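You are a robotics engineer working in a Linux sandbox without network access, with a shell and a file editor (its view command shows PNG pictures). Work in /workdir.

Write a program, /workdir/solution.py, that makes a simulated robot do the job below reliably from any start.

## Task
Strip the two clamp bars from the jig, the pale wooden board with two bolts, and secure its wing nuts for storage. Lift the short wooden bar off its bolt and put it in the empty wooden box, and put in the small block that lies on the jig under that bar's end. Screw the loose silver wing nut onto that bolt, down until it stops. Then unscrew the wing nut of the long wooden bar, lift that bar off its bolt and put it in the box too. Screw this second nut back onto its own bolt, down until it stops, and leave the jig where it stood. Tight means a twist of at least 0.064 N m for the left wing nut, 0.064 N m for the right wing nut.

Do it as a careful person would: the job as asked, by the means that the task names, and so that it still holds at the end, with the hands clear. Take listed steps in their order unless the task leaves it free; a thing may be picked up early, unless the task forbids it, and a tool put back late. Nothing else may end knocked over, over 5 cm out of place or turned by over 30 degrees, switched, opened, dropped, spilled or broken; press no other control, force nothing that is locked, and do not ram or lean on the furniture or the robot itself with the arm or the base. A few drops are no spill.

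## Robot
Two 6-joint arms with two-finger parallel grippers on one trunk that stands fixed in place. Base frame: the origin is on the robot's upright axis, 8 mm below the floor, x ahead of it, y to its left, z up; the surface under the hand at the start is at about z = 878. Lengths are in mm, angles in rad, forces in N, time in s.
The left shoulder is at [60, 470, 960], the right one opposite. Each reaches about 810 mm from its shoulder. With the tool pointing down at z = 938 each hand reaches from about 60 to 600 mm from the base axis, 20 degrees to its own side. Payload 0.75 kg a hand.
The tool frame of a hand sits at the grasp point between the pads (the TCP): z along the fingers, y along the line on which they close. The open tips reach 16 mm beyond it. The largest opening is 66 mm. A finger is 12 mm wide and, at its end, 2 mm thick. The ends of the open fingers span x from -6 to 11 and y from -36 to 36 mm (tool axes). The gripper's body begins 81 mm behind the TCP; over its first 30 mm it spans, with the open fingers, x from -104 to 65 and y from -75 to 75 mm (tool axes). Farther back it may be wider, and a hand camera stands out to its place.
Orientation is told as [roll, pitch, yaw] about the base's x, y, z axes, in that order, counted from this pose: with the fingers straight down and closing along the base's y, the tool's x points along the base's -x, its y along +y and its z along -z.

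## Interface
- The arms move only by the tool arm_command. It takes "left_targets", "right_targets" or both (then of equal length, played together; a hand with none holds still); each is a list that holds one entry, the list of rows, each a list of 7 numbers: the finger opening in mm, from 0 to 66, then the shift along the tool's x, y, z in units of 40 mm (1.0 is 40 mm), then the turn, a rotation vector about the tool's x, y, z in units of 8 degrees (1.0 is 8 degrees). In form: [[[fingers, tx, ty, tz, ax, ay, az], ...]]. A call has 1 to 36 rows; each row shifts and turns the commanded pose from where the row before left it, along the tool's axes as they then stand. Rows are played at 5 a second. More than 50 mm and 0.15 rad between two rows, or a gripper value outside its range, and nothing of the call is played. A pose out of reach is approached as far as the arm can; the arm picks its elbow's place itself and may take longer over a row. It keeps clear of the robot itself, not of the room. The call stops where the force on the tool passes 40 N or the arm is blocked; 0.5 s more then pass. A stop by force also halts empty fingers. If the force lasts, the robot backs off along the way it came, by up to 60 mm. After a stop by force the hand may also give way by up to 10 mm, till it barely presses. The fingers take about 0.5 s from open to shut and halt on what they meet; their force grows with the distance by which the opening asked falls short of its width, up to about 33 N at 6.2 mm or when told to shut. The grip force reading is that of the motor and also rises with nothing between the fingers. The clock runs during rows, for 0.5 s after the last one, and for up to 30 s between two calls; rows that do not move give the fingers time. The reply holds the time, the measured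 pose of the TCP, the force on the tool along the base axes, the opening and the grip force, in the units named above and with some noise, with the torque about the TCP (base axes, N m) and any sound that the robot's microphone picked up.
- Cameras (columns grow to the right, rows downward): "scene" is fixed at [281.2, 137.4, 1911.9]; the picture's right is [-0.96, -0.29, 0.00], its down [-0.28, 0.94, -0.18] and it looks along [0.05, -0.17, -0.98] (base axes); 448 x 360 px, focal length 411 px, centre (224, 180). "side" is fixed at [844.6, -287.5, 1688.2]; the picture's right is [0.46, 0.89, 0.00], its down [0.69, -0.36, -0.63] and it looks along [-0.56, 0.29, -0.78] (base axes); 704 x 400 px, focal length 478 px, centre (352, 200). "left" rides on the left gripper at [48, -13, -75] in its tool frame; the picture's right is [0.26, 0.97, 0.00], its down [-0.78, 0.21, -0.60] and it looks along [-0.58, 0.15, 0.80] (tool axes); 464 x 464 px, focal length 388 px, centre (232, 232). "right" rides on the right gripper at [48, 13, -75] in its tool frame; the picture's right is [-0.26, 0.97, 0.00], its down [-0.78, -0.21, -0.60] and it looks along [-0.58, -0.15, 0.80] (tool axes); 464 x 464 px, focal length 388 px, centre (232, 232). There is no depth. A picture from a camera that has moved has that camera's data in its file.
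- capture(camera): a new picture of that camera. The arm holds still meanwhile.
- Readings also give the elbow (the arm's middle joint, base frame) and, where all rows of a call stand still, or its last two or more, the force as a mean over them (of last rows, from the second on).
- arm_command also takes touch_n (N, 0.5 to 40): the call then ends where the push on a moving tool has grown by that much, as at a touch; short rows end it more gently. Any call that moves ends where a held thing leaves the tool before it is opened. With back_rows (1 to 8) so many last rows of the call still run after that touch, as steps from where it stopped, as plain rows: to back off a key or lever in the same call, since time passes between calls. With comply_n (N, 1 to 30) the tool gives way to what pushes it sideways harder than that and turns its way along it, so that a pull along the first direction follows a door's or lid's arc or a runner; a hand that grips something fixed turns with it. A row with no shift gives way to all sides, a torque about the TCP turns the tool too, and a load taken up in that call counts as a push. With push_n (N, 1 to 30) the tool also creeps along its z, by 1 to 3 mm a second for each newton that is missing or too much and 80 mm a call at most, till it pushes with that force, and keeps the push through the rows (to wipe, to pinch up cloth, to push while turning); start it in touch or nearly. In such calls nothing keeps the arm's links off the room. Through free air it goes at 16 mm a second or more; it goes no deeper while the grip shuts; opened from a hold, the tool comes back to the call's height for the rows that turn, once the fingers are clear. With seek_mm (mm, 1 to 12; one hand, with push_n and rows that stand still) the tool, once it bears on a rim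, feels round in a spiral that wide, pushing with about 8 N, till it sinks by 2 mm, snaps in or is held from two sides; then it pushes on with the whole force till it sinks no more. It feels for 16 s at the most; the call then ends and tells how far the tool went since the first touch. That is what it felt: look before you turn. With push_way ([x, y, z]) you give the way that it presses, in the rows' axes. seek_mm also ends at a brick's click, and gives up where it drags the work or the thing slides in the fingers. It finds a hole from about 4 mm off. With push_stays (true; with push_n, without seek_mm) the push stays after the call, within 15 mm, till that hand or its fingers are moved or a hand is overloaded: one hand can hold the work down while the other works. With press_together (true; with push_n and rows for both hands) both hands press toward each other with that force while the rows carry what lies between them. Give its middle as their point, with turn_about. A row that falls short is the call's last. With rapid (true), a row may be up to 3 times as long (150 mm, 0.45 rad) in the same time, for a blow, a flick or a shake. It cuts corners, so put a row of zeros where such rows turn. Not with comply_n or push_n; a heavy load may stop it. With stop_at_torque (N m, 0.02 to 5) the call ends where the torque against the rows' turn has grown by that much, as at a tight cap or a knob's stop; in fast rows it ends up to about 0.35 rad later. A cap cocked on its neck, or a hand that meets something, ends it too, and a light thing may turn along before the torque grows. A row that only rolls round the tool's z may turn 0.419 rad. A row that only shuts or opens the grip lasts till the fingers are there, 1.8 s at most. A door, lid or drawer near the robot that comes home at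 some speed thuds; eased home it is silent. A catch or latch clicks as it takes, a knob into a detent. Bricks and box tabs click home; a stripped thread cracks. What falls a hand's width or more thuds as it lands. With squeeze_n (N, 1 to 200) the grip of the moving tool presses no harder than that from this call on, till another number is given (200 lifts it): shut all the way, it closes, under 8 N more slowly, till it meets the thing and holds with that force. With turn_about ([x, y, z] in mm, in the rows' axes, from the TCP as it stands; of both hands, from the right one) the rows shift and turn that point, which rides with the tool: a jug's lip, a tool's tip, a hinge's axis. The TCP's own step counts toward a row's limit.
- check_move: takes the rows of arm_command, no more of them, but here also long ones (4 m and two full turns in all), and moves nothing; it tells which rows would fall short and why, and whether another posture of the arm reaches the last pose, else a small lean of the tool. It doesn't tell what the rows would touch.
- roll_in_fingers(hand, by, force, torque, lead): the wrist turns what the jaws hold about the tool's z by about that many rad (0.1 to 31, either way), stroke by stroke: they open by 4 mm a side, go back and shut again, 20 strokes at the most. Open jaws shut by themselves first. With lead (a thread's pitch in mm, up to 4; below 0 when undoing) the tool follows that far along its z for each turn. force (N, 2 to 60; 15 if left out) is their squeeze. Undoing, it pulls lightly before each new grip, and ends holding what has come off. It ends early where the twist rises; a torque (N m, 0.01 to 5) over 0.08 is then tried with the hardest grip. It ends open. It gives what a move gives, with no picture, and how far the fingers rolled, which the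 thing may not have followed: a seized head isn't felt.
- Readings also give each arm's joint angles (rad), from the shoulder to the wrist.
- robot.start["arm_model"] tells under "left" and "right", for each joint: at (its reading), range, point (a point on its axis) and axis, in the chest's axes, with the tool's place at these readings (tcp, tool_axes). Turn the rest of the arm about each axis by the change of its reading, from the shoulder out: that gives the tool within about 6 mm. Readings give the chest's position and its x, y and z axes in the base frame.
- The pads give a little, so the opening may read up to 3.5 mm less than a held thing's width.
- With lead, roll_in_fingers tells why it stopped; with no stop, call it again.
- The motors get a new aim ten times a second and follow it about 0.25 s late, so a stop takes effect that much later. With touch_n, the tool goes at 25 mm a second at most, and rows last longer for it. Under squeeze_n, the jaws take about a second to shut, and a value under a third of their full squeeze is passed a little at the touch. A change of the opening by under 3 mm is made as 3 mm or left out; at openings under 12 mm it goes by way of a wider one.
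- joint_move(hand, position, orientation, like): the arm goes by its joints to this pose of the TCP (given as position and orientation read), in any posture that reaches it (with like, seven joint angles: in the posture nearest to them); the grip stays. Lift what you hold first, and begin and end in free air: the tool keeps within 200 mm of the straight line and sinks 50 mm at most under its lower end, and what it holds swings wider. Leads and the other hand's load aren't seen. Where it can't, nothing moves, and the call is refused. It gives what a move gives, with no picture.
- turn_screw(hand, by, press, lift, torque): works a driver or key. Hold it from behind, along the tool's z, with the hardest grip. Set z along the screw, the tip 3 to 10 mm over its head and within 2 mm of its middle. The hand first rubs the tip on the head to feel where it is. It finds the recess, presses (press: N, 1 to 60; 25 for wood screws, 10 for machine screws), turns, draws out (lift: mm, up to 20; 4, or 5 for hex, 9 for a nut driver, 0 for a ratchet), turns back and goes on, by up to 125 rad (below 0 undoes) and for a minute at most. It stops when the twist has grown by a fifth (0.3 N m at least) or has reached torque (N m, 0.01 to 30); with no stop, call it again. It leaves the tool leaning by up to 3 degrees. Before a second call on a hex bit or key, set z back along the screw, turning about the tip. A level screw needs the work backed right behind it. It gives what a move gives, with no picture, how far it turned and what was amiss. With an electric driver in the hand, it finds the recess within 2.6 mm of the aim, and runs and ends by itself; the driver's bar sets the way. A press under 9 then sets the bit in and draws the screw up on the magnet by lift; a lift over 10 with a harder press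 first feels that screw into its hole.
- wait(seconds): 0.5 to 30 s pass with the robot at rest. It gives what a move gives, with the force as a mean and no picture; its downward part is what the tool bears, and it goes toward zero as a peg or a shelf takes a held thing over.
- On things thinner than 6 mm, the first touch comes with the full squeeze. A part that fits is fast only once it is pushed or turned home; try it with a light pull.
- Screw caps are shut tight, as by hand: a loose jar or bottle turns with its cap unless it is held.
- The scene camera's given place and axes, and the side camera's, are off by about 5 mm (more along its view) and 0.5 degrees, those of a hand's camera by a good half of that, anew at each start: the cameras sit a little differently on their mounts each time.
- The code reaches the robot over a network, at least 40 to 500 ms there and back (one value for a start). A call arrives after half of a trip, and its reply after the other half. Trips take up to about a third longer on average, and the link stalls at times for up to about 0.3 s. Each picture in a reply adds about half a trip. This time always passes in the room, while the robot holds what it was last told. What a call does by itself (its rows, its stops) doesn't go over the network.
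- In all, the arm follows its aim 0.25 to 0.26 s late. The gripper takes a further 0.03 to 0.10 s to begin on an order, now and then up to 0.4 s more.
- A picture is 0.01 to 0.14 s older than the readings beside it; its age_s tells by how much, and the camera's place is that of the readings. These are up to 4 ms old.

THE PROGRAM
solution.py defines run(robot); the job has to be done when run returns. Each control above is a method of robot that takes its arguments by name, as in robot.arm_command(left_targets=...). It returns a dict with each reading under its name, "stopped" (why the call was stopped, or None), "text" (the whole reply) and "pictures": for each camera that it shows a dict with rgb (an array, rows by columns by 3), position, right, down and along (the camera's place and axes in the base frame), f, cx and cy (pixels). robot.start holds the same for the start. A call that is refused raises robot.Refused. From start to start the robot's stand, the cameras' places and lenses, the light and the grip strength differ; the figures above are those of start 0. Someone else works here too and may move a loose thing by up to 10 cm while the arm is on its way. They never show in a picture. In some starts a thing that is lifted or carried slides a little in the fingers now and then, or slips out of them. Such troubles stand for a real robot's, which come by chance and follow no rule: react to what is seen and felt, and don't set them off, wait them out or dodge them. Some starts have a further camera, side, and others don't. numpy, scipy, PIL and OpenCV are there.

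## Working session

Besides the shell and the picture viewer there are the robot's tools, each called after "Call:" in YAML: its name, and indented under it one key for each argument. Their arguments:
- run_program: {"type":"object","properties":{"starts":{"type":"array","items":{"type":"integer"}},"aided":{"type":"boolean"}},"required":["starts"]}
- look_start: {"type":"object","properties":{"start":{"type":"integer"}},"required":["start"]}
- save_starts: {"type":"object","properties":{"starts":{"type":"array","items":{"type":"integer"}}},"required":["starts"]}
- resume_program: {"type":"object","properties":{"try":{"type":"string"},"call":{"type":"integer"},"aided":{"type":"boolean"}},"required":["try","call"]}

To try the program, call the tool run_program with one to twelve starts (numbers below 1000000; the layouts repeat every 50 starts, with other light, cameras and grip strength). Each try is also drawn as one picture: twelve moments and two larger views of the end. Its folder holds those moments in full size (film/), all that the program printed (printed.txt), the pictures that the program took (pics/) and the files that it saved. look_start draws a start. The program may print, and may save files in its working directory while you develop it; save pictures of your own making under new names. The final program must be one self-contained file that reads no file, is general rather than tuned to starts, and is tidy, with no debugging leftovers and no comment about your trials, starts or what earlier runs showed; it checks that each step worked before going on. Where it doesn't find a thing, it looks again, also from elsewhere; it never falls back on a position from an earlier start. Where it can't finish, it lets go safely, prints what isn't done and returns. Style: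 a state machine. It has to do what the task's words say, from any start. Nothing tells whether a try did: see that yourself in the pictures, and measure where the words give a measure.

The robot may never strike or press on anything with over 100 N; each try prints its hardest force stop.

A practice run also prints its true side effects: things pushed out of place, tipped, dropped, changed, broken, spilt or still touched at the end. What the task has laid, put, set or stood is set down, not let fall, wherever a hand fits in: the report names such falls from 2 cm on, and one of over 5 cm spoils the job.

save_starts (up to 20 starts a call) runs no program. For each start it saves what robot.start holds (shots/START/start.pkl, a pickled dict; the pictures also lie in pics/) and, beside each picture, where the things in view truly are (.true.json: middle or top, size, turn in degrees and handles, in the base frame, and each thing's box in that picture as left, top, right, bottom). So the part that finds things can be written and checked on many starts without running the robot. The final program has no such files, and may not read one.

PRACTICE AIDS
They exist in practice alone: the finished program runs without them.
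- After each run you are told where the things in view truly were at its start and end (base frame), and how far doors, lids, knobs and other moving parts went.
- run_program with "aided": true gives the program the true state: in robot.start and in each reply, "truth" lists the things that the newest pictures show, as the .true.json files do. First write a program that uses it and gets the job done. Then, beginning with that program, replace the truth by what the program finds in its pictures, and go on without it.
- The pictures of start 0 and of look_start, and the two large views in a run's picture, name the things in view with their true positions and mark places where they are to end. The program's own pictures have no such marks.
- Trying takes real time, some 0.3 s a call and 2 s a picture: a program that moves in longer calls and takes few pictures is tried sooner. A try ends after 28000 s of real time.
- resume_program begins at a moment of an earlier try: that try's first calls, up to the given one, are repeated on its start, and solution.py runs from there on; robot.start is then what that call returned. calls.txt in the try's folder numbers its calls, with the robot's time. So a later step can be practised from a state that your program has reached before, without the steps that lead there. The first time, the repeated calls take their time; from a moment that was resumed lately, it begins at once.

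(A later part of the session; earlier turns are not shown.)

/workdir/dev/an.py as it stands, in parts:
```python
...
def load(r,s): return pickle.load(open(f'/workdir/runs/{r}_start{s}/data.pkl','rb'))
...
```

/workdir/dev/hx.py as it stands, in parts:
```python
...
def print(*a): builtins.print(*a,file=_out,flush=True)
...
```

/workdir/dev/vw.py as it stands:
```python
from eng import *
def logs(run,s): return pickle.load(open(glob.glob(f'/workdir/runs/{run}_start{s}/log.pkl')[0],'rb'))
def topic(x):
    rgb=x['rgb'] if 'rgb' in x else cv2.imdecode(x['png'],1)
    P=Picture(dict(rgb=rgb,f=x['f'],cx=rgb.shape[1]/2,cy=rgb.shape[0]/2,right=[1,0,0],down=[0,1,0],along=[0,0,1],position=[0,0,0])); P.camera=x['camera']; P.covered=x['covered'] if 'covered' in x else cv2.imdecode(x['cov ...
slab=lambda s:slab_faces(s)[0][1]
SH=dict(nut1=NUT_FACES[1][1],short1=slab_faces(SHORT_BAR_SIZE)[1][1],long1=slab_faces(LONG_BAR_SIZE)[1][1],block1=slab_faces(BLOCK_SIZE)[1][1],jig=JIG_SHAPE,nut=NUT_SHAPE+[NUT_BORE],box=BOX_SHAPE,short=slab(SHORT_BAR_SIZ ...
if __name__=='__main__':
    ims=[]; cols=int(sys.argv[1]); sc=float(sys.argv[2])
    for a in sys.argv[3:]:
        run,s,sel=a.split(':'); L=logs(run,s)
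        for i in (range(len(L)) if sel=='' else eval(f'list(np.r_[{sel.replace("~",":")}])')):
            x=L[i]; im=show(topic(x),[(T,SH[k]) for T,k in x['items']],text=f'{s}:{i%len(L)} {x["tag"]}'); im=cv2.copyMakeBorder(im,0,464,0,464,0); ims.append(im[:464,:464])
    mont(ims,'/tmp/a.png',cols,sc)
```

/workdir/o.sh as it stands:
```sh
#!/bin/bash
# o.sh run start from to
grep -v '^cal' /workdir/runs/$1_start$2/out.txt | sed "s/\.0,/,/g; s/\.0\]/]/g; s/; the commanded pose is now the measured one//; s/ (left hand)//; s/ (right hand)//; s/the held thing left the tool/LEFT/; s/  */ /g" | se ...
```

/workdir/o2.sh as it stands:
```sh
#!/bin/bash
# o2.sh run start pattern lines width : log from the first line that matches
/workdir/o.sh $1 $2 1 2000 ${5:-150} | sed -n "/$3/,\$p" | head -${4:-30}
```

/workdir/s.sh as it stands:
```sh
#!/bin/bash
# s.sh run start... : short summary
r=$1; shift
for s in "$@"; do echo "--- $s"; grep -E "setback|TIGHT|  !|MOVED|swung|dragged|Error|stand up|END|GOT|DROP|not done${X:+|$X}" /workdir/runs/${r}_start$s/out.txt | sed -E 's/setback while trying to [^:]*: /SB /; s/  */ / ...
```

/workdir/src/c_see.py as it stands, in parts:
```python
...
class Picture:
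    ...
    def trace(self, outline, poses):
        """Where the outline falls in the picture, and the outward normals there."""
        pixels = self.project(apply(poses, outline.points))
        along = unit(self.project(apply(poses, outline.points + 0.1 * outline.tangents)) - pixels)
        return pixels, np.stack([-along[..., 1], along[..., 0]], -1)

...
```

```bash
cd /workdir; ./s.sh 030 3 11 46 101 104 109 112 115 123 135 140 148; tail -12 runs/030_start11/out.txt
```

```text
--- 3
== GOT 29/58 0
== DROP [-202. -212. -23.9] 0
SB the fingers did not close on the short bar
SB the short bar is no longer where it was
SB no hand can get hold of the short bar
END 79/148
--- 11
== GOT 30/58 0
== DROP [ -36.4 -193.9 -1.1] 90
3 SB no hand can get hold of the short bar
END 64/122
--- 46
== GOT 29/54 0
== DROP [-62.8 -98.1 6. ] 175
! 57 91.1 [' 1 (left hand): FORCE at 47 N
SB the fingers did not close on the short bar
2 SB the short bar is no longer where it was
END 74/117
--- 101
TIGHT 470/709 T27 r239 t5 h26.5 n58 0 9 14 16 14 17
487/737 dragged l l [17. 17.] -3,-1,0 y0 t5
TIGHT 1145/1777 T26 r148 t5 h26.4 n37 -1 5 10 12 17 19
1161/1807 dragged l l [-2. -8.] -1,1,0 y-1 t5
END 1166/1814 -1,1,0 y-1 t5
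--- 104
29/66 dragged l r [-7. 10.] -5,7,0 y-2 t5
TIGHT 482/914 T27 r236 t5 h27.0 n50 4 4 13 16 11 17
! 788 1503.3 [' 2 (left hand): LEFT
SB the long bar slipped out of the hand
! 826 1584.7 [' 5 (right hand): FORCE at 40 N
SB the long bar does not lie in the box
848/1626 dragged l l [-21. -2.] -2,0,0 y1 t5
TIGHT 1238/2324 T26 r82 t5 h26.1 n72 10 4 16 13 14 18
END 1245/2343 6,1,0 y0 t5
--- 109
27/54 dragged l r [-14. 9.] -9,7,0 y-3 t5
TIGHT 487/727 T27 r253 t5 h26.1 n57 6 1 6 16 17 18
852/1292 dragged l l [ 12. -16.] -6,1,0 y2 t5
TIGHT 1193/1779 T26 r299 t5 h26.4 n51 7 14 15 13 14 18
END 1200/1797 0,2,0 y1 t5
--- 112
TIGHT 472/883 T27 r249 t5 h26.5 n50 5 6 10 17 16 16
TIGHT 1115/2094 T26 r311 t5 h27.6 n58 2 5 10 16 20 12
1132/2130 dragged l l [-16. 3.] 2,0,0 y-8 t5
1144/2153 swung 8 -23,-1,0 y0 t5
1158/2178 dragged l l [23. 2.] -2,3,0 y4 t5
1169/2199 swung -4 8,3,0 y1 t5
END 1174/2210 8,3,0 y1 t5
--- 115
29/62 dragged r r [-50. -21.] -36,-23,0 y-8 t5
! 182 329.8 [' 3 (right hand): FORCE at 40 N
TIGHT 536/825 T26 r342 t5 h26.8 n50 2 5 7 15 16 16
556/867 dragged l l [-10. 90.] -36,77,0 y-21 t5
568/888 swung 14 -81,84,0 y-7 t5
584/911 dragged l l [37. -3.] -56,80,0 y1 t5
600/931 dragged l l [7. 1.] -55,80,0 y1 t5
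2 SB the left wing nut sits askew in the hand
TIGHT 1411/2157 T26 r9 t5 h26.5 n47 3 6 11 14 14 13
1429/2190 dragged l l [ 61. -97.] -5,9,0 y19 t5
! 1439 2205.3 [' 9 (left hand): FORCE at 42 N
1440/2207 swung -14 -5,9,0 y19 t5
! 1450 2223.2 [' 10 (left hand): FORCE at 40 N
1451/2225 swung -14 -5,9,0 y19 t5
1462/2246 swung -14 38,11,0 y6 t5
1478/2268 dragged l l [-42. -11.] -2,-2,0 y-1 t5
END 1483/2276 -2,-2,0 y-1 t5
--- 123
29/61 dragged r r [-42. -17.] -33,-21,0 y-5 t5
SB the right wing nut sits askew in the hand
TIGHT 550/859 T26 r352 t5 h26.7 n47 7 11 9 12 14 12
569/898 dragged l l [-20. 52.] -40,33,0 y-11 t5
! 802 1291.0 [' 6 (left hand): FORCE at 40 N
! 839 1350.2 [' 2 (left hand): FORCE at 40 N
SB the left hand was  2 (left hand): FORCE at 40 N
SB the left wing nut slipped out of the hand
867/1408 dragged l l [-49. -82.] -29,31,0 y-14 t5
932/1514 swung 14 -74,35,-1 y-1 t5
947/1537 dragged l l [33. -1.] -50,37,0 y2 t5
SB the left wing nut sits askew in the hand
TIGHT 1400/2225 T26 r324 t5 h26.7 n51 0 5 12 13 16 16
1416/2257 dragged l l [ 51. -47.] -8,19,0 y12 t5
1427/2277 swung -12 26,14,0 y2 t5
1443/2299 dragged l l [-28. -13.] -1,-1,0 y-2 t5
END 1448/2307 -1,-1,0 y-2 t5
--- 135
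30/73 dragged r r [-13. -9.] -15,-10,0 y-1 t5
SB the right wing nut sits askew in the hand
TIGHT 482/953 T27 r355 t5 h26.3 n59 5 2 13 12 15 14
501/1002 dragged l l [-12. 48.] -28,33,0 y-2 t5
SB the left wing nut is not where it should be on its bolt
767/1506 dragged l l [-18. 19.] -19,30,0 y-10 t5
! 871 1707.7 [' 6 (left hand): FORCE at 40 N
! 872 1709.8 [' 5 (left hand): FORCE at 40 N
SB the fingers did not close on the left wing nut
SB the left wing nut sits askew in the hand
TIGHT 1353/2632 T26 r155 t5 h26.8 n44 3 5 3 13 15 17
1370/2672 dragged l l [ 13. -35.] 6,-3,0 y-14 t5
1382/2698 swung 14 -41,2,0 y1 t5
1400/2730 dragged l l [40. -1.] -9,1,0 y4 t5
1411/2752 swung -4 0,-1,0 y1 t5
END 1416/2762 0,-1,0 y1 t5
--- 140
TIGHT 524/901 T26 r76 t5 h26.6 n56 4 5 8 15 17 20
SB the long bar is no longer where it was
TIGHT 1200/2108 T26 r134 t5 h26.5 n46 5 1 8 14 19 15
1219/2145 dragged l l [14. 0.] -6,1,0 y0 t5
END 1224/2154 -6,1,0 y0 t5
--- 148
TIGHT 419/726 T26 r343 t5 h25.9 n48 -2 8 10 13 15 14
TIGHT 1075/1855 T26 r138 t5 h26.5 n50 2 3 12 18 13 19
END 1082/1876 5,2,0 y-1 t5
  16 jig  m0.24 s0.93 v0.34 (0,-1,-0.0 y-0) jig 0,0,0 y0 t5
  17 on_bolt short bar NO m0.15 s0.23 v0.91 e-0,-1,-5 t90
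  18 lying short bar  m0.46 s0.62 v1.00 ; m0.63 s0.79 v1.00 e0,-1,2 t90
  19 again short bar  m0.65 s0.78 v1.00 e0,-1,2 t90
setback while trying to fix: no hand can get hold of the short bar
  20 jig  m0.27 s0.93 v0.38 (-0,-1,0.5 y-0) jig 0,0,0 y0 t5
  21 jig  m0.24 s0.92 v0.34 (0,-1,0.2 y-0) jig 0,0,0 y0 t5
  22 on_bolt short bar NO m0.15 s0.26 v1.00 e0,-2,-6 t90
  23 lying short bar  m0.45 s0.53 v1.00 ; m0.63 s0.82 v1.00 e-0,-1,2 t90
  24 again short bar  m0.66 s0.80 v1.00 e-0,-1,2 t90
setback while trying to fix: no hand can get hold of the short bar
END 64/122
```

```bash
cd /workdir && ./o2.sh 030 46 'DROP' 22 130; for s in 115 123 135; do grep -B2 "askew" runs/030_start$s/out.txt | grep held | cut -c1-120; done; ./o2.sh 030 104 'stow long' 34 130
```

```text
== DROP [-62.8 -98.1 6. ] 175
 10 jig m0.22 s0.91 v0.32 (-1,0,-0.5 y0) jig 0,0,0 y0 t5
 11 jig m0.20 s0.89 v0.31 (-1,-0,-1.0 y0) jig 0,0,0 y0 t5
 12 on_bolt short bar NO m0.20 s0.33 v0.91 e2,-3,83 t175
 13 lying short bar m0.53 s0.66 v1.00 ; m0.57 s0.70 v1.00 e-17,0,-2 t175
 14 again short bar m0.54 s0.66 v1.00 e-18,2,-2 t175
 15 again short bar m0.49 s0.62 v1.00 e-18,1,-2 t175
 16 again short bar m0.24 s0.47 v0.75 e-18,6,-3 t175
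 ! 57 91.1 ['stopped in row 1: the force on the tool passed its limit at 47 N (the readings are from after the stop)']
setback while trying to fix: the fingers did not close on the short bar
 17 jig m0.27 s0.92 v0.39 (-1,0,-0.7 y0) jig 0,0,0 y0 t5
 18 jig m0.24 s0.90 v0.36 (0,-0,-1.2 y-0) jig 0,0,0 y0 t5
 19 on_bolt short bar m0.31 s0.48 v0.96 e38,-37,2 t175
 20 again short bar NO m0.14 s0.31 v1.00 e38,-37,2 t175
setback while trying to fix: the short bar is no longer where it was
 21 jig m0.24 s0.94 v0.34 (-1,0,-0.8 y0) jig 0,0,0 y0 t5
 22 jig m0.21 s0.92 v0.31 (-0,-0,-0.5 y0) jig 0,0,0 y0 t5
 23 on_bolt short bar m0.31 s0.50 v0.95 e36,-33,12 t175
 24 again short bar NO m0.23 s0.36 v0.98 e36,-33,12 t175
setback while trying to fix: the short bar is no longer where it was
END 74/117
  81 held NO m0.19 s0.32 v0.85 [-0.1 -0.4 20.2] 0 e-1,-1,-0 t30
  87 held  m0.35 s0.47 v0.85 [-1.3 -1.2 21. ] 1 e-0,0,1 t16
  35 held  m0.33 s0.46 v0.87 [ 0.7 -1.  20.2] 3 e-1,-0,2 t10
  100 held NO m0.22 s0.31 v0.80 [-0.5  0.  21.8] 0 e-0,1,-11 t25
  35 held  m0.27 s0.41 v0.82 [-4.4 -0.  17.1] 0 e-5,-1,-7 t19
  92 held  m0.42 s0.59 v0.84 [ 0.3 -1.7 16. ] 0 e1,1,-1 t11
== 764/1459 real 1581 cpu 126 stow long bar
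 59 jig m0.23 s0.93 v0.32 (3,2,-0.1 y-1) jig 2,3,0 y0 t5
 60 again long bar m0.51 s0.64 v1.00 e-1,0,7 t5
 61 again long bar m0.39 s0.61 v0.70 e3,-5,5 t5
780/1489 picked long bar l 0.0 27.0 [ 0.1 0. 20.9] jig 1,3,0 y0 t5
 62 held m0.37 s0.67 v0.60 [-0. -0.6 25.3] 3 e-1,-5,0 t9
 ! 788 1503.3 ['stopped in row 2: LEFT']
setback while trying to put the long bar in the box: the long bar slipped out of the hand
== 791/1507 real 1624 cpu 130 stow long bar
 63 jig m0.27 s0.92 v0.37 (6,2,-0.0 y1) jig 6,3,0 y1 t5
 64 jig m0.35 s0.87 v0.49 (7,3,-0.0 y1) jig 6,3,0 y1 t5
 65 on_bolt long bar NO m0.15 s0.25 v1.00 e-28,-8,-3 t5
 66 lying long bar m0.48 s0.70 v0.95 ; m0.51 s0.70 v1.00 e-0,-0,-2 t5
 67 again long bar m0.46 s0.73 v0.94 e-0,-0,-2 t5
 68 again long bar m0.66 s0.93 v0.96 e-1,0,-1 t5
 69 again long bar m0.42 s0.84 v0.68 e1,1,-0 t5
815/1566 picked long bar r -20.0 26.7 [ 2.7 0. 19.1] jig 6,3,0 y1 t5
 70 held m0.32 s0.87 v0.54 [ 1.8 -0.2 19. ] -19 e-4,1,-0 t2
 ! 826 1584.7 ['stopped in row 5: the force on the tool passed its limit at 40 N (the readings are from after the stop)']
828/1588 released; fell 0.0 believed 0.1 e-2,4,-29 t20 jig 18,2,0 y4 t5
 71 box m0.20 s0.64 v0.49 [-6. -0.7 0. ]
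 72 again long bar m0.43 s0.52 v0.81 e-4,14,-29 t20
setback while trying to put the long bar in the box: the long bar does not lie in the box
== 832/1595 real 1717 cpu 154 stow long bar
 73 jig m0.28 s0.91 v0.38 (18,2,-0.1 y4) jig 18,2,0 y4 t5
 74 jig m0.15 s0.93 v0.21 (18,2,-0.5 y4) jig 18,2,0 y4 t5
848/1626 dragged l l [-21. -2.] jig -2,0,0 y1 t5
 75 jig m0.22 s0.92 v0.32 (-2,-0,-0.2 y1) jig -2,0,0 y1 t5
 76 jig m0.35 s0.91 v0.47 (-2,-0,0.1 y1) jig -2,0,0 y1 t5
 77 on_bolt long bar NO m0.14 s0.21 v1.00 e-4,14,-29 t20
 78 lying long bar m0.65 s0.92 v0.93 ; m0.35 s0.55 v0.88 e-4,0,-2 t20
 79 again long bar m0.63 s0.95 v0.91 e-4,0,-2 t20
 80 again long bar m0.70 s0.94 v0.95 e-5,1,-1 t20
 81 again long bar m0.45 s0.91 v0.66 e-3,2,-1 t20
```

```bash
cd /workdir/dev && python vw.py 4 0.8 030:46:13,15,16,19 030:104:60,61,70,72
```

```text
(no output)
```

View /tmp/a.png

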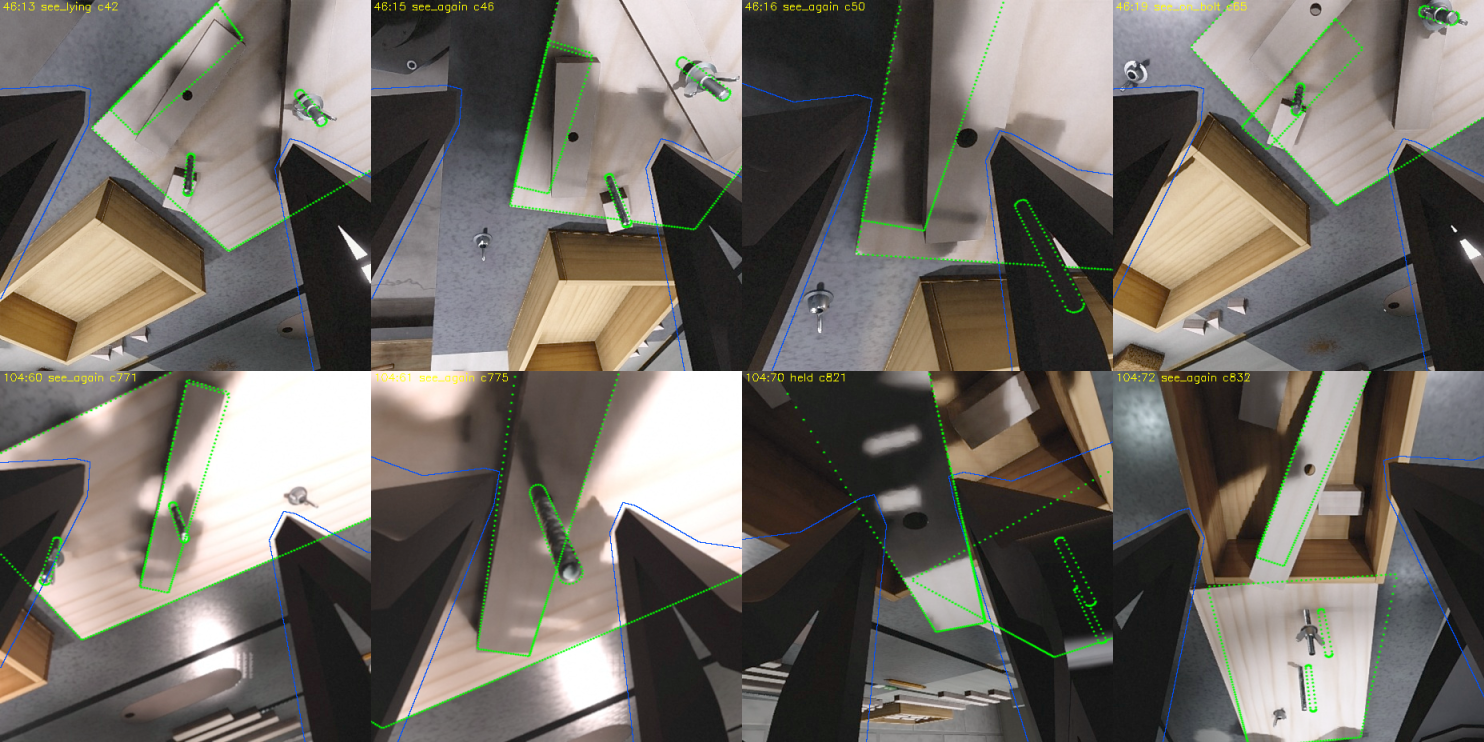

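```bash
cd /workdir/dev && cat tr.py; python tr.py 030 104 814 829 'long hold-down bar' | cut -c1-200
```

```text
import pickle,sys,numpy as np
np.set_printoptions(suppress=True,linewidth=200,precision=1)
r,s,a,b=sys.argv[1:5]; nm=sys.argv[5] if len(sys.argv)>5 else 'left wing nut'
T=pickle.load(open(f'/workdir/runs/{r}_start{s}/trace.pkl','rb'))
J0=T[0]['truth']['small parts jig']
for e in T:
    if int(a)<=e['n']<=int(b):
        J=e['truth']['small parts jig'];N=e['truth'][nm]; R=e['rows'].reshape(-1,7)
        d=np.subtract(J['centre'],J0['centre']).astype(int)
        p=e['tool'][:3,3]
        print(e['n'],'/'.join(x[:6] for x in e['st'][-3:] if x not in('follow','send')),f"dz{R[:,3].sum():.0f} r{np.degrees(R[:,6].sum()):.0f} o{e['o']:.0f} p{p[0]:.0f},{p[1]:.0f},{p[2]:.1f} s{e['slack'][1]:.1f} q{np.degrees(e['q'][1]):.2f} f{e['f'][2]:.0f} J{d[0]},{d[1]},{d[2]} y{J['yaw']-J0['yaw']:.0f} t{J['tilt']} N{N['centre'][0]:.0f},{N['centre'][1]:.0f},{N['centre'][2]:.0f} t{N['tilt']}")
print('stretch',[round(e['stretch']) for e in T if e['n']>=int(b)][:1])
814 pick/lower/ease dz-6 r-0 o43 p400,62,927.8 s0.9 q47.81 f4 J6,3,0 y1 t5 N387,73,899 t5
815 take/pick/grip dz0 r0 o27 p400,62,927.6 s0.4 q47.81 f4 J6,3,0 y1 t5 N387,73,899 t5
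816 go/move dz-88 r-1 o27 p402,64,991.3 s0.4 q46.85 f-10 J18,2,0 y4 t5 N389,76,963 t7
817 go/move dz-90 r17 o27 p439,-160,1016.5 s-1.0 q13.14 f2 J18,2,0 y4 t5 N428,-148,989 t3
818 go/move dz39 r0 o27 p437,-160,994.4 s-1.0 q14.16 f6 J18,2,0 y4 t5 N426,-149,967 t2
820 go/move dz5 r-0 o27 p438,-157,989.3 s1.0 q14.86 f6 J18,2,0 y4 t5 N427,-146,961 t2
822 go/move dz52 r0 o27 p439,-156,945.0 s0.8 q17.57 f18 J18,2,0 y4 t5 N428,-145,919 t20
823 settle/move dz9 r-0 o27 p440,-156,944.9 s1.0 q17.69 f25 J18,2,0 y4 t5 N428,-145,919 t20
824 settle/move dz9 r-0 o27 p440,-156,944.6 s1.0 q17.67 f30 J18,2,0 y4 t5 N428,-145,919 t20
825 settle/move dz9 r-0 o27 p440,-156,944.5 s1.0 q17.65 f36 J18,2,0 y4 t5 N428,-145,919 t20
826 lower/move dz26 r0 o22 p440,-157,917.1 s0.0 q20.41 f2 J18,2,0 y4 t5 N428,-148,918 t20
827 put/lower/ease dz0 r0 o22 p440,-157,917.1 s0.0 q20.41 f4 J18,2,0 y4 t5 N428,-148,918 t20
828 put/releas/grip dz0 r0 o30 p440,-157,917.4 s0.0 q20.35 f3 J18,2,0 y4 t5 N427,-149,918 t20
829 go/move dz-45 r-0 o30 p439,-157,950.9 s0.0 q18.09 f-10 J18,2,0 y4 t5 N427,-149,918 t20
stretch [463]
```

```bash
cd /workdir; for s in 101 104 109 112 115 123 135 140 148; do echo "- $s: $(grep -E '^ +[0-9]+ box' runs/030_start$s/out.txt | sed -E 's/^ +//; s/box//; s/ m.*; / /; s/\.[0-9]? *( |\])/\1/g; s/  */ /g' | tr '\n' '|')"; done
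```

```text
- 101: 2 m0.34 s0.67 v0.76 [-5 1 1]|14 m0.30 s0.65 v0.69 [-3 -1 2]|25 NO m0.17 s0.58 v0.47 |68 NO m0.18 s0.59 v0.49 |
- 104: 2 m0.56 s0.78 v1.00 [-7 1 -0]|16 m0.34 s0.71 v0.69 [-7 -0 -0]|24 m0.19 s0.65 v0.41 [-5 14 -0]|71 m0.20 s0.64 v0.49 [-6 -0 0]|83 m0.22 s0.63 v0.55 [-6 -0 -0]|
- 109: 2 m0.43 s0.67 v0.90 [-3 0 0]|16 m0.35 s0.72 v0.71 [-2 -0 1]|27 m0.27 s0.87 v0.41 [-1 0 0]|67 m0.34 s0.82 v0.60 [-1 -0 1]|
- 112: 2 m0.48 s0.70 v0.93 [-11 2 1]|14 m0.33 s0.65 v0.72 [-8 0 1]|22 m0.48 s0.72 v0.89 [-8 0 2]|68 m0.24 s0.61 v0.60 [-7 0 0]|
- 115: 2 m0.54 s0.78 v1.00 [-0 0 0]|16 m0.31 s0.68 v0.70 [ 0 -0 -0]|24 NO m0.15 s0.38 v0.38 |73 m0.33 s0.82 v0.59 [0 0 0]|
- 123: 2 m0.50 s0.80 v0.90 [-8 -1 -0]|16 m0.37 s0.74 v0.69 [-8 -1 -0]|24 m0.21 s0.73 v0.39 [-6 -0 -0]|89 m0.34 s0.85 v0.56 [-7 -1 0]|
- 135: 2 m0.48 s0.80 v0.87 [-12 -0 -1]|16 m0.33 s0.69 v0.70 [-11 -0 -1]|24 m0.19 s0.68 v0.39 [-8 -1 -1]|79 m0.36 s0.84 v0.61 [-10 -1 -1]|
- 140: 2 m0.43 s0.71 v0.89 [-6 2 2]|14 m0.31 s0.65 v0.71 [-4 -0 2]|25 m0.18 s0.65 v0.41 [-3 0 0]|74 m0.24 s0.64 v0.61 [-4 -0 1]|
- 148: 2 m0.55 s0.75 v1.00 [-4 1 0]|14 m0.32 s0.65 v0.70 [-3 0 0]|22 m0.19 s0.67 v0.40 [-3 0 -0]|62 NO m0.19 s0.59 v0.49 |
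```

```bash
cd /workdir; grep -n -B8 "askew" runs/030_start135/out.txt | grep -E "picked|brace|held" | cut -c1-100; cd dev; python tr.py 030 135 138 150 'right wing nut' | cut -c1-140
```

```text
45-147/311 picked right wing nut r 0.0 28.1 [-0.4  0.  17.2] jig -16,-12,0 y-1 t5
46-153/333 brace ('left', array([ 2.2, -1.4, 16.5]), array([-73.2, 139.3,  -0.7])) jig -16,-12,0 y-1
48-  35 held  m0.27 s0.41 v0.82 [-4.4 -0.  17.1] 0 e-5,-1,-7 t19
136-985/1937 picked left wing nut l 0.0 27.5 [ 0.5  0.  16.7] jig -16,33,0 y-11 t5
137-992/1959 brace ('right', array([-1.8, -0.1, 16.4]), array([ -51.1, -155.9,    0.6])) jig -16,34,
139-  92 held  m0.42 s0.59 v0.84 [ 0.3 -1.7 16. ] 0 e1,1,-1 t11
139 take/pick/grip dz0 r0 o46 p340,-150,976.7 s1.0 q14.69 f-3 J-16,-12,0 y-1 t5 N358,-136,881 t0
140 go/move dz53 r-1 o46 p368,-154,929.3 s1.0 q19.36 f7 J-16,-12,0 y-1 t5 N358,-136,881 t0
141 pick/move dz14 r-1 o46 p366,-152,913.9 s1.0 q20.36 f4 J-16,-12,0 y-1 t5 N358,-136,881 t0
143 lower/move dz19 r2 o46 p365,-154,895.6 s0.8 q21.74 f6 J-16,-12,0 y-1 t5 N358,-136,881 t0
144 pick/lower/ease dz-5 r-0 o46 p364,-155,893.6 s1.0 q21.79 f3 J-16,-12,0 y-1 t5 N358,-136,881 t0
145 lower/trim dz-0 r0 o46 p365,-154,893.7 s0.4 q21.77 f3 J-16,-12,0 y-1 t5 N358,-136,881 t0
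146 lower/trim dz-0 r0 o46 p365,-153,893.5 s0.4 q21.79 f2 J-16,-12,0 y-1 t5 N358,-136,881 t0
147 take/pick/grip dz0 r0 o28 p365,-153,893.5 s0.4 q21.76 f0 J-16,-12,0 y-1 t5 N358,-135,881 t0
148 go/move dz-105 r-0 o28 p366,-153,983.1 s0.4 q16.62 f-10 J-16,-12,0 y-1 t5 N359,-135,971 t0
149 go/move dz30 r-204 o24 p443,-79,978.7 s-1.0 q41.35 f-7 J-16,-12,0 y-1 t5 N434,-61,973 t19
150 brace/move dz170 r-115 o0 p419,201,964.3 s-1.0 q12.68 f-2 J-16,-12,0 y-1 t5 N434,-61,973 t19
stretch [457]
```

```bash
cd /workdir; ./o2.sh 030 123 '! 802' 30 120 | sed -E 's/the force on.*//' ; cd dev;  python tr.py 030 123 798 803 | cut -c1-140; python tr.py 030 123 830 846 | cut -c1-140
```

```text
 ! 802 1291.0 ['stopped in row 6: 
 63 free False m0.05 s0.58 v0.12 10.1 nut 58.4 T50 r9 t6 jig -31,33,8 y-12 t6
 64 free False m0.06 s0.64 v0.13 6.3 nut 66.8 T50 r190 t8 jig -26,33,16 y-13 t8
 65 free True m0.06 s0.65 v0.13 3.9 nut 68.7 T51 r8 t9 jig -25,31,18 y-13 t9
 ! 839 1350.2 ['stopped in row 2: 
setback while trying to unscrew the long bar's nut: the left hand was stopped in row 2: 
 66 held m0.44 s0.71 v0.85 [ 3.7 0.1 21.5] -3 e2,-1,3 t2
setback while trying to unscrew the long bar's nut: the left wing nut slipped out of the hand
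== 846/1363 real 1673 cpu 128 unscrew left
 67 jig NO m0.11 s0.43 v0.40 ; m0.11 s0.43 v0.40 (-27,30,0.1 y-14) jig 17,112,0 y-13 t5
 68 jig NO m0.23 s0.54 v0.64 ; m0.23 s0.54 v0.64 (-27,30,0.1 y-14) jig 17,112,0 y-13 t5
 69 jig m0.42 s0.92 v0.60 (18,113,0.4 y-13) jig 17,112,0 y-13 t5
 70 jig m0.09 s0.79 v0.15 (19,110,-0.0 y-13) jig 17,112,0 y-13 t5
867/1408 dragged l l [-49. -82.] jig -29,31,0 y-14 t5
 71 jig m0.23 s0.93 v0.34 (-28,30,-0.0 y-14) jig -29,31,0 y-14 t5
 72 jig m0.17 s0.90 v0.25 (-29,29,0.0 y-14) jig -29,31,0 y-14 t5
 73 on_bolt left wing nut m0.48 s0.81 v1.00 e1,-0,0 t5
880/1430 brace ('right', array([-2.3, -2. , 16.4]), array([ -33.2, -157.2, 1.1])) jig -29,31,0 y-14 t5
 74 882/1431 h52.9>54.0 T53 r271 t5 [-0.7 -0.3 41.5] LtLLtLtt jig -29,31,0 y-14 t5
 75 892/1444 h54.2>52.7 T53 r310 t5 [-1. 1.8 16.2] L jig -29,31,0 y-14 t5
 76 897/1452 h52.8>53.2 T52 r350 t5 [-1.2 0.5 13.8] jig -29,32,0 y-14 t5
 77 free True m0.06 s0.68 v0.13 -0.2 nut 73.9 T76 r189 t5 jig -28,32,0 y-14 t5
 78 held m0.37 s0.67 v0.83 [ 0.5 -0.5 14.4] 1 e3,-1,2 t5
919/1492 released; fell 1.0 believed 1.5 e4,0,3 t5 jig -29,30,0 y-14 t5
== 919/1492 real 1822 cpu 152 stow long bar
 79 jig m0.23 s0.93 v0.34 (-28,29,0.2 y-14) jig -29,30,0 y-14 t5
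932/1514 swung 14 jig -74,35,-1 y-1 t5
 80 jig m0.19 s0.90 v0.29 (-72,34,0.2 y-1) jig -74,35,-1 y-1 t5
 81 jig m0.11 s0.86 v0.19 (-74,34,0.7 y-1) jig -74,35,-1 y-1 t5
947/1537 dragged l l [33. -1.] jig -50,37,0 y2 t5
798 lower/trim dz0 r-0 o50 p466,89,956.6 s-0.4 q42.89 f-9 J-27,30,0 y-14 t5 N461,95,955 t5
799 unscre/take_o/grasp dz0 r6 o50 p467,89,956.1 s-0.5 q42.82 f4 J-27,30,0 y-14 t5 N461,95,955 t5
800 take_o/grasp/grip dz0 r0 o27 p466,88,956.0 s-0.5 q42.77 f3 J-28,31,1 y-14 t5 N461,96,955 t5
801 attemp/unscre/take_o dz0 r-294 o27 p466,87,955.7 s-0.5 q42.74 f-0 J-28,31,0 y-13 t5 N461,96,956 t5
802 comes_/move dz-5 r0 o26 p462,87,960.9 s0.0 q43.89 f-1 J-31,32,7 y-12 t6 N458,96,961 t6
803 comes_/move dz-23 r0 o26 p462,87,961.0 s0.0 q44.02 f-12 J-31,33,8 y-12 t6 N457,96,961 t6
stretch [587]
830 centre/lower/ease dz-5 r-0 o50 p465,88,961.8 s0.7 q42.76 f-4 J-28,32,0 y-13 t5 N461,97,956 t5
831 lower/trim dz0 r-0 o50 p466,88,961.8 s0.3 q42.72 f1 J-28,32,0 y-13 t5 N461,97,956 t5
832 take_o/grasp/grip dz0 r0 o28 p466,88,962.9 s0.3 q42.88 f2 J-28,32,0 y-13 t5 N461,97,956 t4
833 attemp/unscre/take_o dz0 r-180 o28 p467,89,962.9 s0.3 q42.97 f5 J-26,30,0 y-14 t4 N463,95,956 t4
834 comes_/move dz-11 r0 o28 p465,89,967.2 s0.3 q43.75 f-15 J-27,31,4 y-13 t5 N461,96,960 t5
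835 comes_/move dz-30 r0 o28 p464,87,979.4 s0.6 q44.16 f-16 J-25,31,18 y-13 t9 N460,94,972 t9
837 unbrac/move dz-82 r1 o0 p350,-24,986.1 s1.0 q13.75 f-9 J-23,25,16 y-13 t12 N461,93,972 t12
838 unbrac/move dz-153 r-92 o0 p292,-371,1095.5 s-1.0 q-21.13 f-7 J-23,25,16 y-13 t12 N461,93,972 t12
839 go/move dz-6 r0 o28 p464,87,983.5 s0.0 q42.95 f-2 J-23,25,19 y-12 t13 N462,92,975 t13
840 go/move dz-14 r-0 o28 p463,87,979.9 s0.0 q42.86 f3 J-25,26,15 y-11 t11 N461,93,972 t11
841 go/move dz-3 r134 o28 p519,176,980.7 s-1.0 q39.27 f-10 J20,118,13 y-13 t4 N513,184,972 t4
842 go/move dz46 r1 o28 p517,178,965.9 s-1.0 q35.14 f15 J21,121,0 y-14 t2 N511,186,957 t2
844 go/move dz57 r-2 o7 p520,176,926.3 s-1.0 q36.51 f20 J23,120,0 y-13 t5 N512,185,956 t5
845 go/check_/grip dz0 r0 o7 p520,176,926.1 s1.0 q36.59 f18 J23,120,0 y-13 t5 N512,185,956 t5
846 go/check_/grip dz0 r0 o30 p519,177,917.1 s1.0 q37.29 f13 J23,120,0 y-13 t5 N512,185,956 t5
stretch [550]
```

```bash
cd /workdir; grep -B5 -A12 '! 871' runs/030_start135/out.txt | sed -E 's/the force on.*//' | cut -c1-120; cd dev;  python tr.py 030 135 866 875 | cut -c1-140;  grep -B3 -A0 'not where it should be on' ../runs/030_start135/out.txt | cut -c1-150; grep -B3 -A3 'no longer' ../runs/030_start140/out.txt | cut -c1-100
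```

```text
  64 jig  m0.14 s0.96 v0.22 (-18,29,0.0 y-10) jig -19,30,0 y-10 t5
  65 on_bolt left wing nut  m0.44 s0.79 v1.00 e0,-0,1 t5
780/1532 brace ('right', array([ 0. ,  3.5, 15.2]), array([ -51.1, -159.7,    0.4])) jig -19,30,0 y-10 t5
  66 858/1682  h52.5>52.6 T52 r153 t5 [-0.6  0.3 24.5] tLttLLtt jig -15,30,0 y-11 t5
  67 868/1699  h53.3>53.2 T54 r332 t5 [ 0.5 -0.6 20.1] Lt jig -15,30,0 y-10 t5
  ! 871 1707.7 ['stopped in row 6 (left hand): 
  ! 872 1709.8 ['stopped in row 5 (left hand): 
  68 free False m0.06 s0.71 v0.12 1.9 nut 55.7 T53 r180 t5 jig -15,30,2 y-11 t5
  69 877/1718  h53.0>53.3 T54 r180 t5 [-0.9  1.4 17.8] L jig -15,30,0 y-11 t5
  70 free True m0.06 s0.64 v0.14 1.6 nut 69.3 T70 r0 t4 jig -17,31,0 y-11 t5
  71 held  m0.38 s0.65 v0.85 [-0.9  0.  16.2] 1 e3,-1,1 t4
892/1754 released; fell 0.0 believed 0.2 e2,-3,0 t5 jig -15,34,0 y-11 t5
== 892/1754 real 2107 cpu 144 stow long bar
  72 jig  m0.23 s0.96 v0.34 (-15,33,-0.0 y-11) jig -15,34,0 y-11 t5
  73 again long bar  m0.56 s0.58 v1.00 e3,1,-2 t5
  74 again long bar  m0.40 s0.71 v0.70 e4,-4,0 t5
910/1787 picked long bar l -5.0 27.7 [ 0.4  0.  19.1] jig -16,33,0 y-11 t5
  75 held  m0.39 s0.73 v0.63 [-3.2 -0.4 19.7] -4 e5,8,-0 t13
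866 unscre/run_to/stroke dz-1 r-180 o27 p466,61,960.3 s-0.3 q43.05 f-2 J-15,30,0 y-10 t5 N458,80,950 t4
867 run_to/stroke/let_go dz-4 r180 o50 p467,61,964.9 s-0.3 q43.02 f-6 J-15,30,0 y-10 t5 N458,80,950 t5
869 take_o/grasp/grip dz0 r0 o28 p466,61,964.9 s-0.3 q43.08 f-0 J-15,30,0 y-11 t5 N458,80,950 t4
870 attemp/unscre/take_o dz0 r-208 o28 p467,62,965.4 s-0.3 q43.04 f5 J-14,30,0 y-11 t5 N458,79,951 t4
871 comes_/move dz-5 r0 o28 p466,61,969.1 s0.0 q45.06 f1 J-15,30,4 y-11 t5 N458,78,954 t5
872 comes_/move dz-22 r0 o28 p466,61,967.3 s0.0 q44.98 f-2 J-15,30,2 y-11 t5 N458,79,952 t5
874 lower/move dz-7 r0 o28 p466,62,965.8 s0.0 q42.83 f9 J-15,30,0 y-11 t5 N458,79,951 t5
875 comes_/lower/ease dz6 r0 o28 p466,62,965.8 s-1.0 q42.90 f6 J-15,30,0 y-11 t5 N458,79,951 t5
stretch [583]
   rough stroke 748/1462 45.8
  59 749/1462 NO m0.07 s0.20 v0.90 ; m0.01 s0.17 v0.16 ; m0.06 s0.34 v0.34 h45.8>45.8 T45 r253 t5 [-10.3   5.6  23.7] ttLttLtt jig 1,16,0 y-11 t5
  60 750/1462 NO m0.07 s0.22 v0.91 ; m0.01 s0.16 v0.16 ; m0.06 s0.36 v0.34 h45.8>45.8 T45 r253 t5 [-10.2   5.6  23.7]  jig 1,16,0 y-11 t5
setback while trying to unscrew the long bar's nut: the left wing nut is not where it should be on its bolt
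  64 held  m0.41 s0.85 v0.69 [ 0.4  1.4 23.5] 1 e1,-5,-3 t4
824/1453 released; fell 22.0 believed -7.4 e3,-5,-7 t5 jig -12,-2,0 y-1 t5
  65 again long bar NO m0.32 s0.43 v1.00 e3,-5,-7 t5
setback while trying to put the long bar in the box: the long bar is no longer where it was
== 829/1465 real 1545 cpu 123 stow long bar
  66 jig  m0.23 s0.97 v0.32 (-12,-3,-0.2 y-2) jig -12,-2,0 y-1 t5
  67 jig  m0.33 s0.98 v0.44 (-12,-3,-0.2 y-2) jig -12,-2,0 y-1 t5
```

```bash
cd /workdir; grep -h " free " runs/029*/out.txt runs/030*/out.txt | awk '{t=substr($10,2); print (t>60?"FREE":"eng"),$3,$5,$7,$9,$10,$14}' | sort -k1,1 -k4,4n | column -c 200
```

```text
bash: column: command not found
```

```bash
cd /workdir; grep -h " free " runs/029*/out.txt runs/030*/out.txt | awk '{t=substr($10,2)+0; split($14,a,","); print (t>62?"FREE":"eng"),substr($3,1,1),$5,$7,$9,"z" a[3]}' | sort -k1,1 -k4,4n | paste -d'|' - - - - - 
```

```text
FREE T s0.79 -3.6 64.6 z0|FREE T s0.76 -2.6 70.1 z0|FREE T s0.92 -1.8 68.8 z0|FREE T s0.92 -1.0 67.9 z0|FREE T s0.93 -0.8 70.9 z0
FREE T s0.89 -0.7 75.2 z0|FREE T s0.93 -0.4 66.9 z0|FREE T s0.68 -0.2 73.9 z0|FREE T s0.85 -0.2 68.3 z0|FREE T s0.91 -0.2 66.4 z0
FREE T s0.79 0.9 66.7 z0|FREE T s0.81 1.0 70.8 z0|FREE T s0.67 1.5 68.3 z0|FREE T s0.64 1.6 69.3 z0|FREE T s0.62 2.3 68.4 z0
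eng T s0.56 -4.9 61.2 z0|eng F s0.91 1.1 56.2 z1|eng F s0.22 1.7 65.2 z21|eng F s0.71 1.9 55.7 z2|eng F s0.21 3.7 72.4 z26
eng T s0.65 3.9 68.7 z18|eng F s0.82 5.0 60.1 z3|eng F s0.80 5.5 63.2 z11|eng F s0.75 6.0 63.6 z14|eng F s0.91 6.0 58.8 z3
eng F s0.84 6.1 66.3 z15|eng F s0.64 6.3 66.8 z16|eng F s0.90 6.5 60.9 z4|eng F s0.62 7.0 66.1 z14|eng F s0.74 8.8 61.3 z12
eng F s0.85 8.9 59.0 z13|eng F s0.73 9.2 63.5 z12|eng F s0.74 9.6 63.8 z13|eng F s0.58 10.1 58.4 z8|eng F s0.81 10.1 62.0 z13
eng F s0.59 10.2 65.6 z6|eng F s0.76 10.3 65.2 z16|eng F s0.72 11.2 63.2 z12|eng F s0.47 11.5 69.3 z9|eng F s0.46 12.0 66.5 z8
eng F s0.59 12.0 66.7 z7|eng F s0.36 12.6 71.0 z9|eng F s0.58 13.5 63.1 z7|eng F s0.86 13.7 64.0 z12|eng F s0.86 13.7 65.5 z12
eng F s0.30 14.7 73.0 z25|eng F s0.50 15.2 71.2 z9|eng F s0.93 15.2 66.2 z9|eng F s0.94 15.5 67.9 z9|
```

```bash
cd /workdir; cat > dev/jumps.py <<'EOF'
import pickle,glob,sys,numpy as np
for f in sorted(sum([glob.glob(f'/workdir/runs/{r}_start*/trace.pkl') for r in sys.argv[1:]],[])):
    T=pickle.load(open(f,'rb')); out=[]
    for nm in('right wing nut','kit box','heel block'):
        E=[e for e in T if e['truth'].get(nm)]
        if not E: continue
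        p0=np.array(E[0]['truth'][nm]['centre'])
        for e in E:
            d=np.array(e['truth'][nm]['centre'])-p0
            if np.linalg.norm(d)>9:
                if d[2]<5: out.append(f"{nm} n{e['n']} {d.astype(int)} {'/'.join(e['st'][-5:-2])}")
                break
    # slips: time since pick
    last=None
    for a,e in zip(T,T[1:]):
        if 'pick' in e['st'] and 'grip' in e['st']: last=e
        if 'check_load' in e['st'] and 'check_load' not in a['st'] and last: out.append(f"slip {e['t']-last['t']:.0f}s in {'/'.join(e['st'][:3])}")
    if out: print(f.split('/')[-2],*out,sep=' | ')
EOF
python dev/jumps.py 026 027 028 029 030 | cut -c1-260
```

```text
028_start0 | kit box n1239 [  0 -10   0] run/attempt/screw_down | heel block n31 [-14 -19   1] set_up/bring_jig/drag_jig
028_start15 | heel block n29 [-54 -24   1] set_up/bring_jig/drag_jig
028_start2 | heel block n28 [-20  15   1] set_up/bring_jig/drag_jig
028_start20 | heel block n27 [-15   8   1] set_up/bring_jig/drag_jig
028_start23 | heel block n30 [-43 -19   1] set_up/bring_jig/drag_jig | slip 1059s in unscrew/set_aside/put | slip 1098s in run/attempt/set_aside
028_start30 | slip 3s in stow/stow/travel | slip 10s in take/put/travel
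028_start35 | heel block n29 [-11 -18   1] set_up/bring_jig/drag_jig | slip 975s in run/attempt/set_aside
029_start15 | heel block n28 [-51 -22   1] set_up/bring_jig/drag_jig
029_start2 | heel block n26 [-19  16   1] set_up/bring_jig/drag_jig
029_start23 | heel block n28 [-46 -18   1] set_up/bring_jig/drag_jig
030_start104 | heel block n28 [-8  8  1] set_up/bring_jig/drag_jig | slip 21s in stow/stow/take
030_start109 | heel block n26 [-17   7   0] set_up/bring_jig/drag_jig
030_start11 | heel block n34 [ 0 10  0] _run_code/<module>/run
030_start115 | heel block n28 [-55 -22   1] set_up/bring_jig/drag_jig
030_start123 | heel block n28 [-46 -19   1] set_up/bring_jig/drag_jig | slip 1058s in attempt/set_aside/put
030_start135 | heel block n29 [-16 -10   1] set_up/bring_jig/drag_jig
030_start3 | kit box n57 [ -1 -14   0] attempt/fix/take
```

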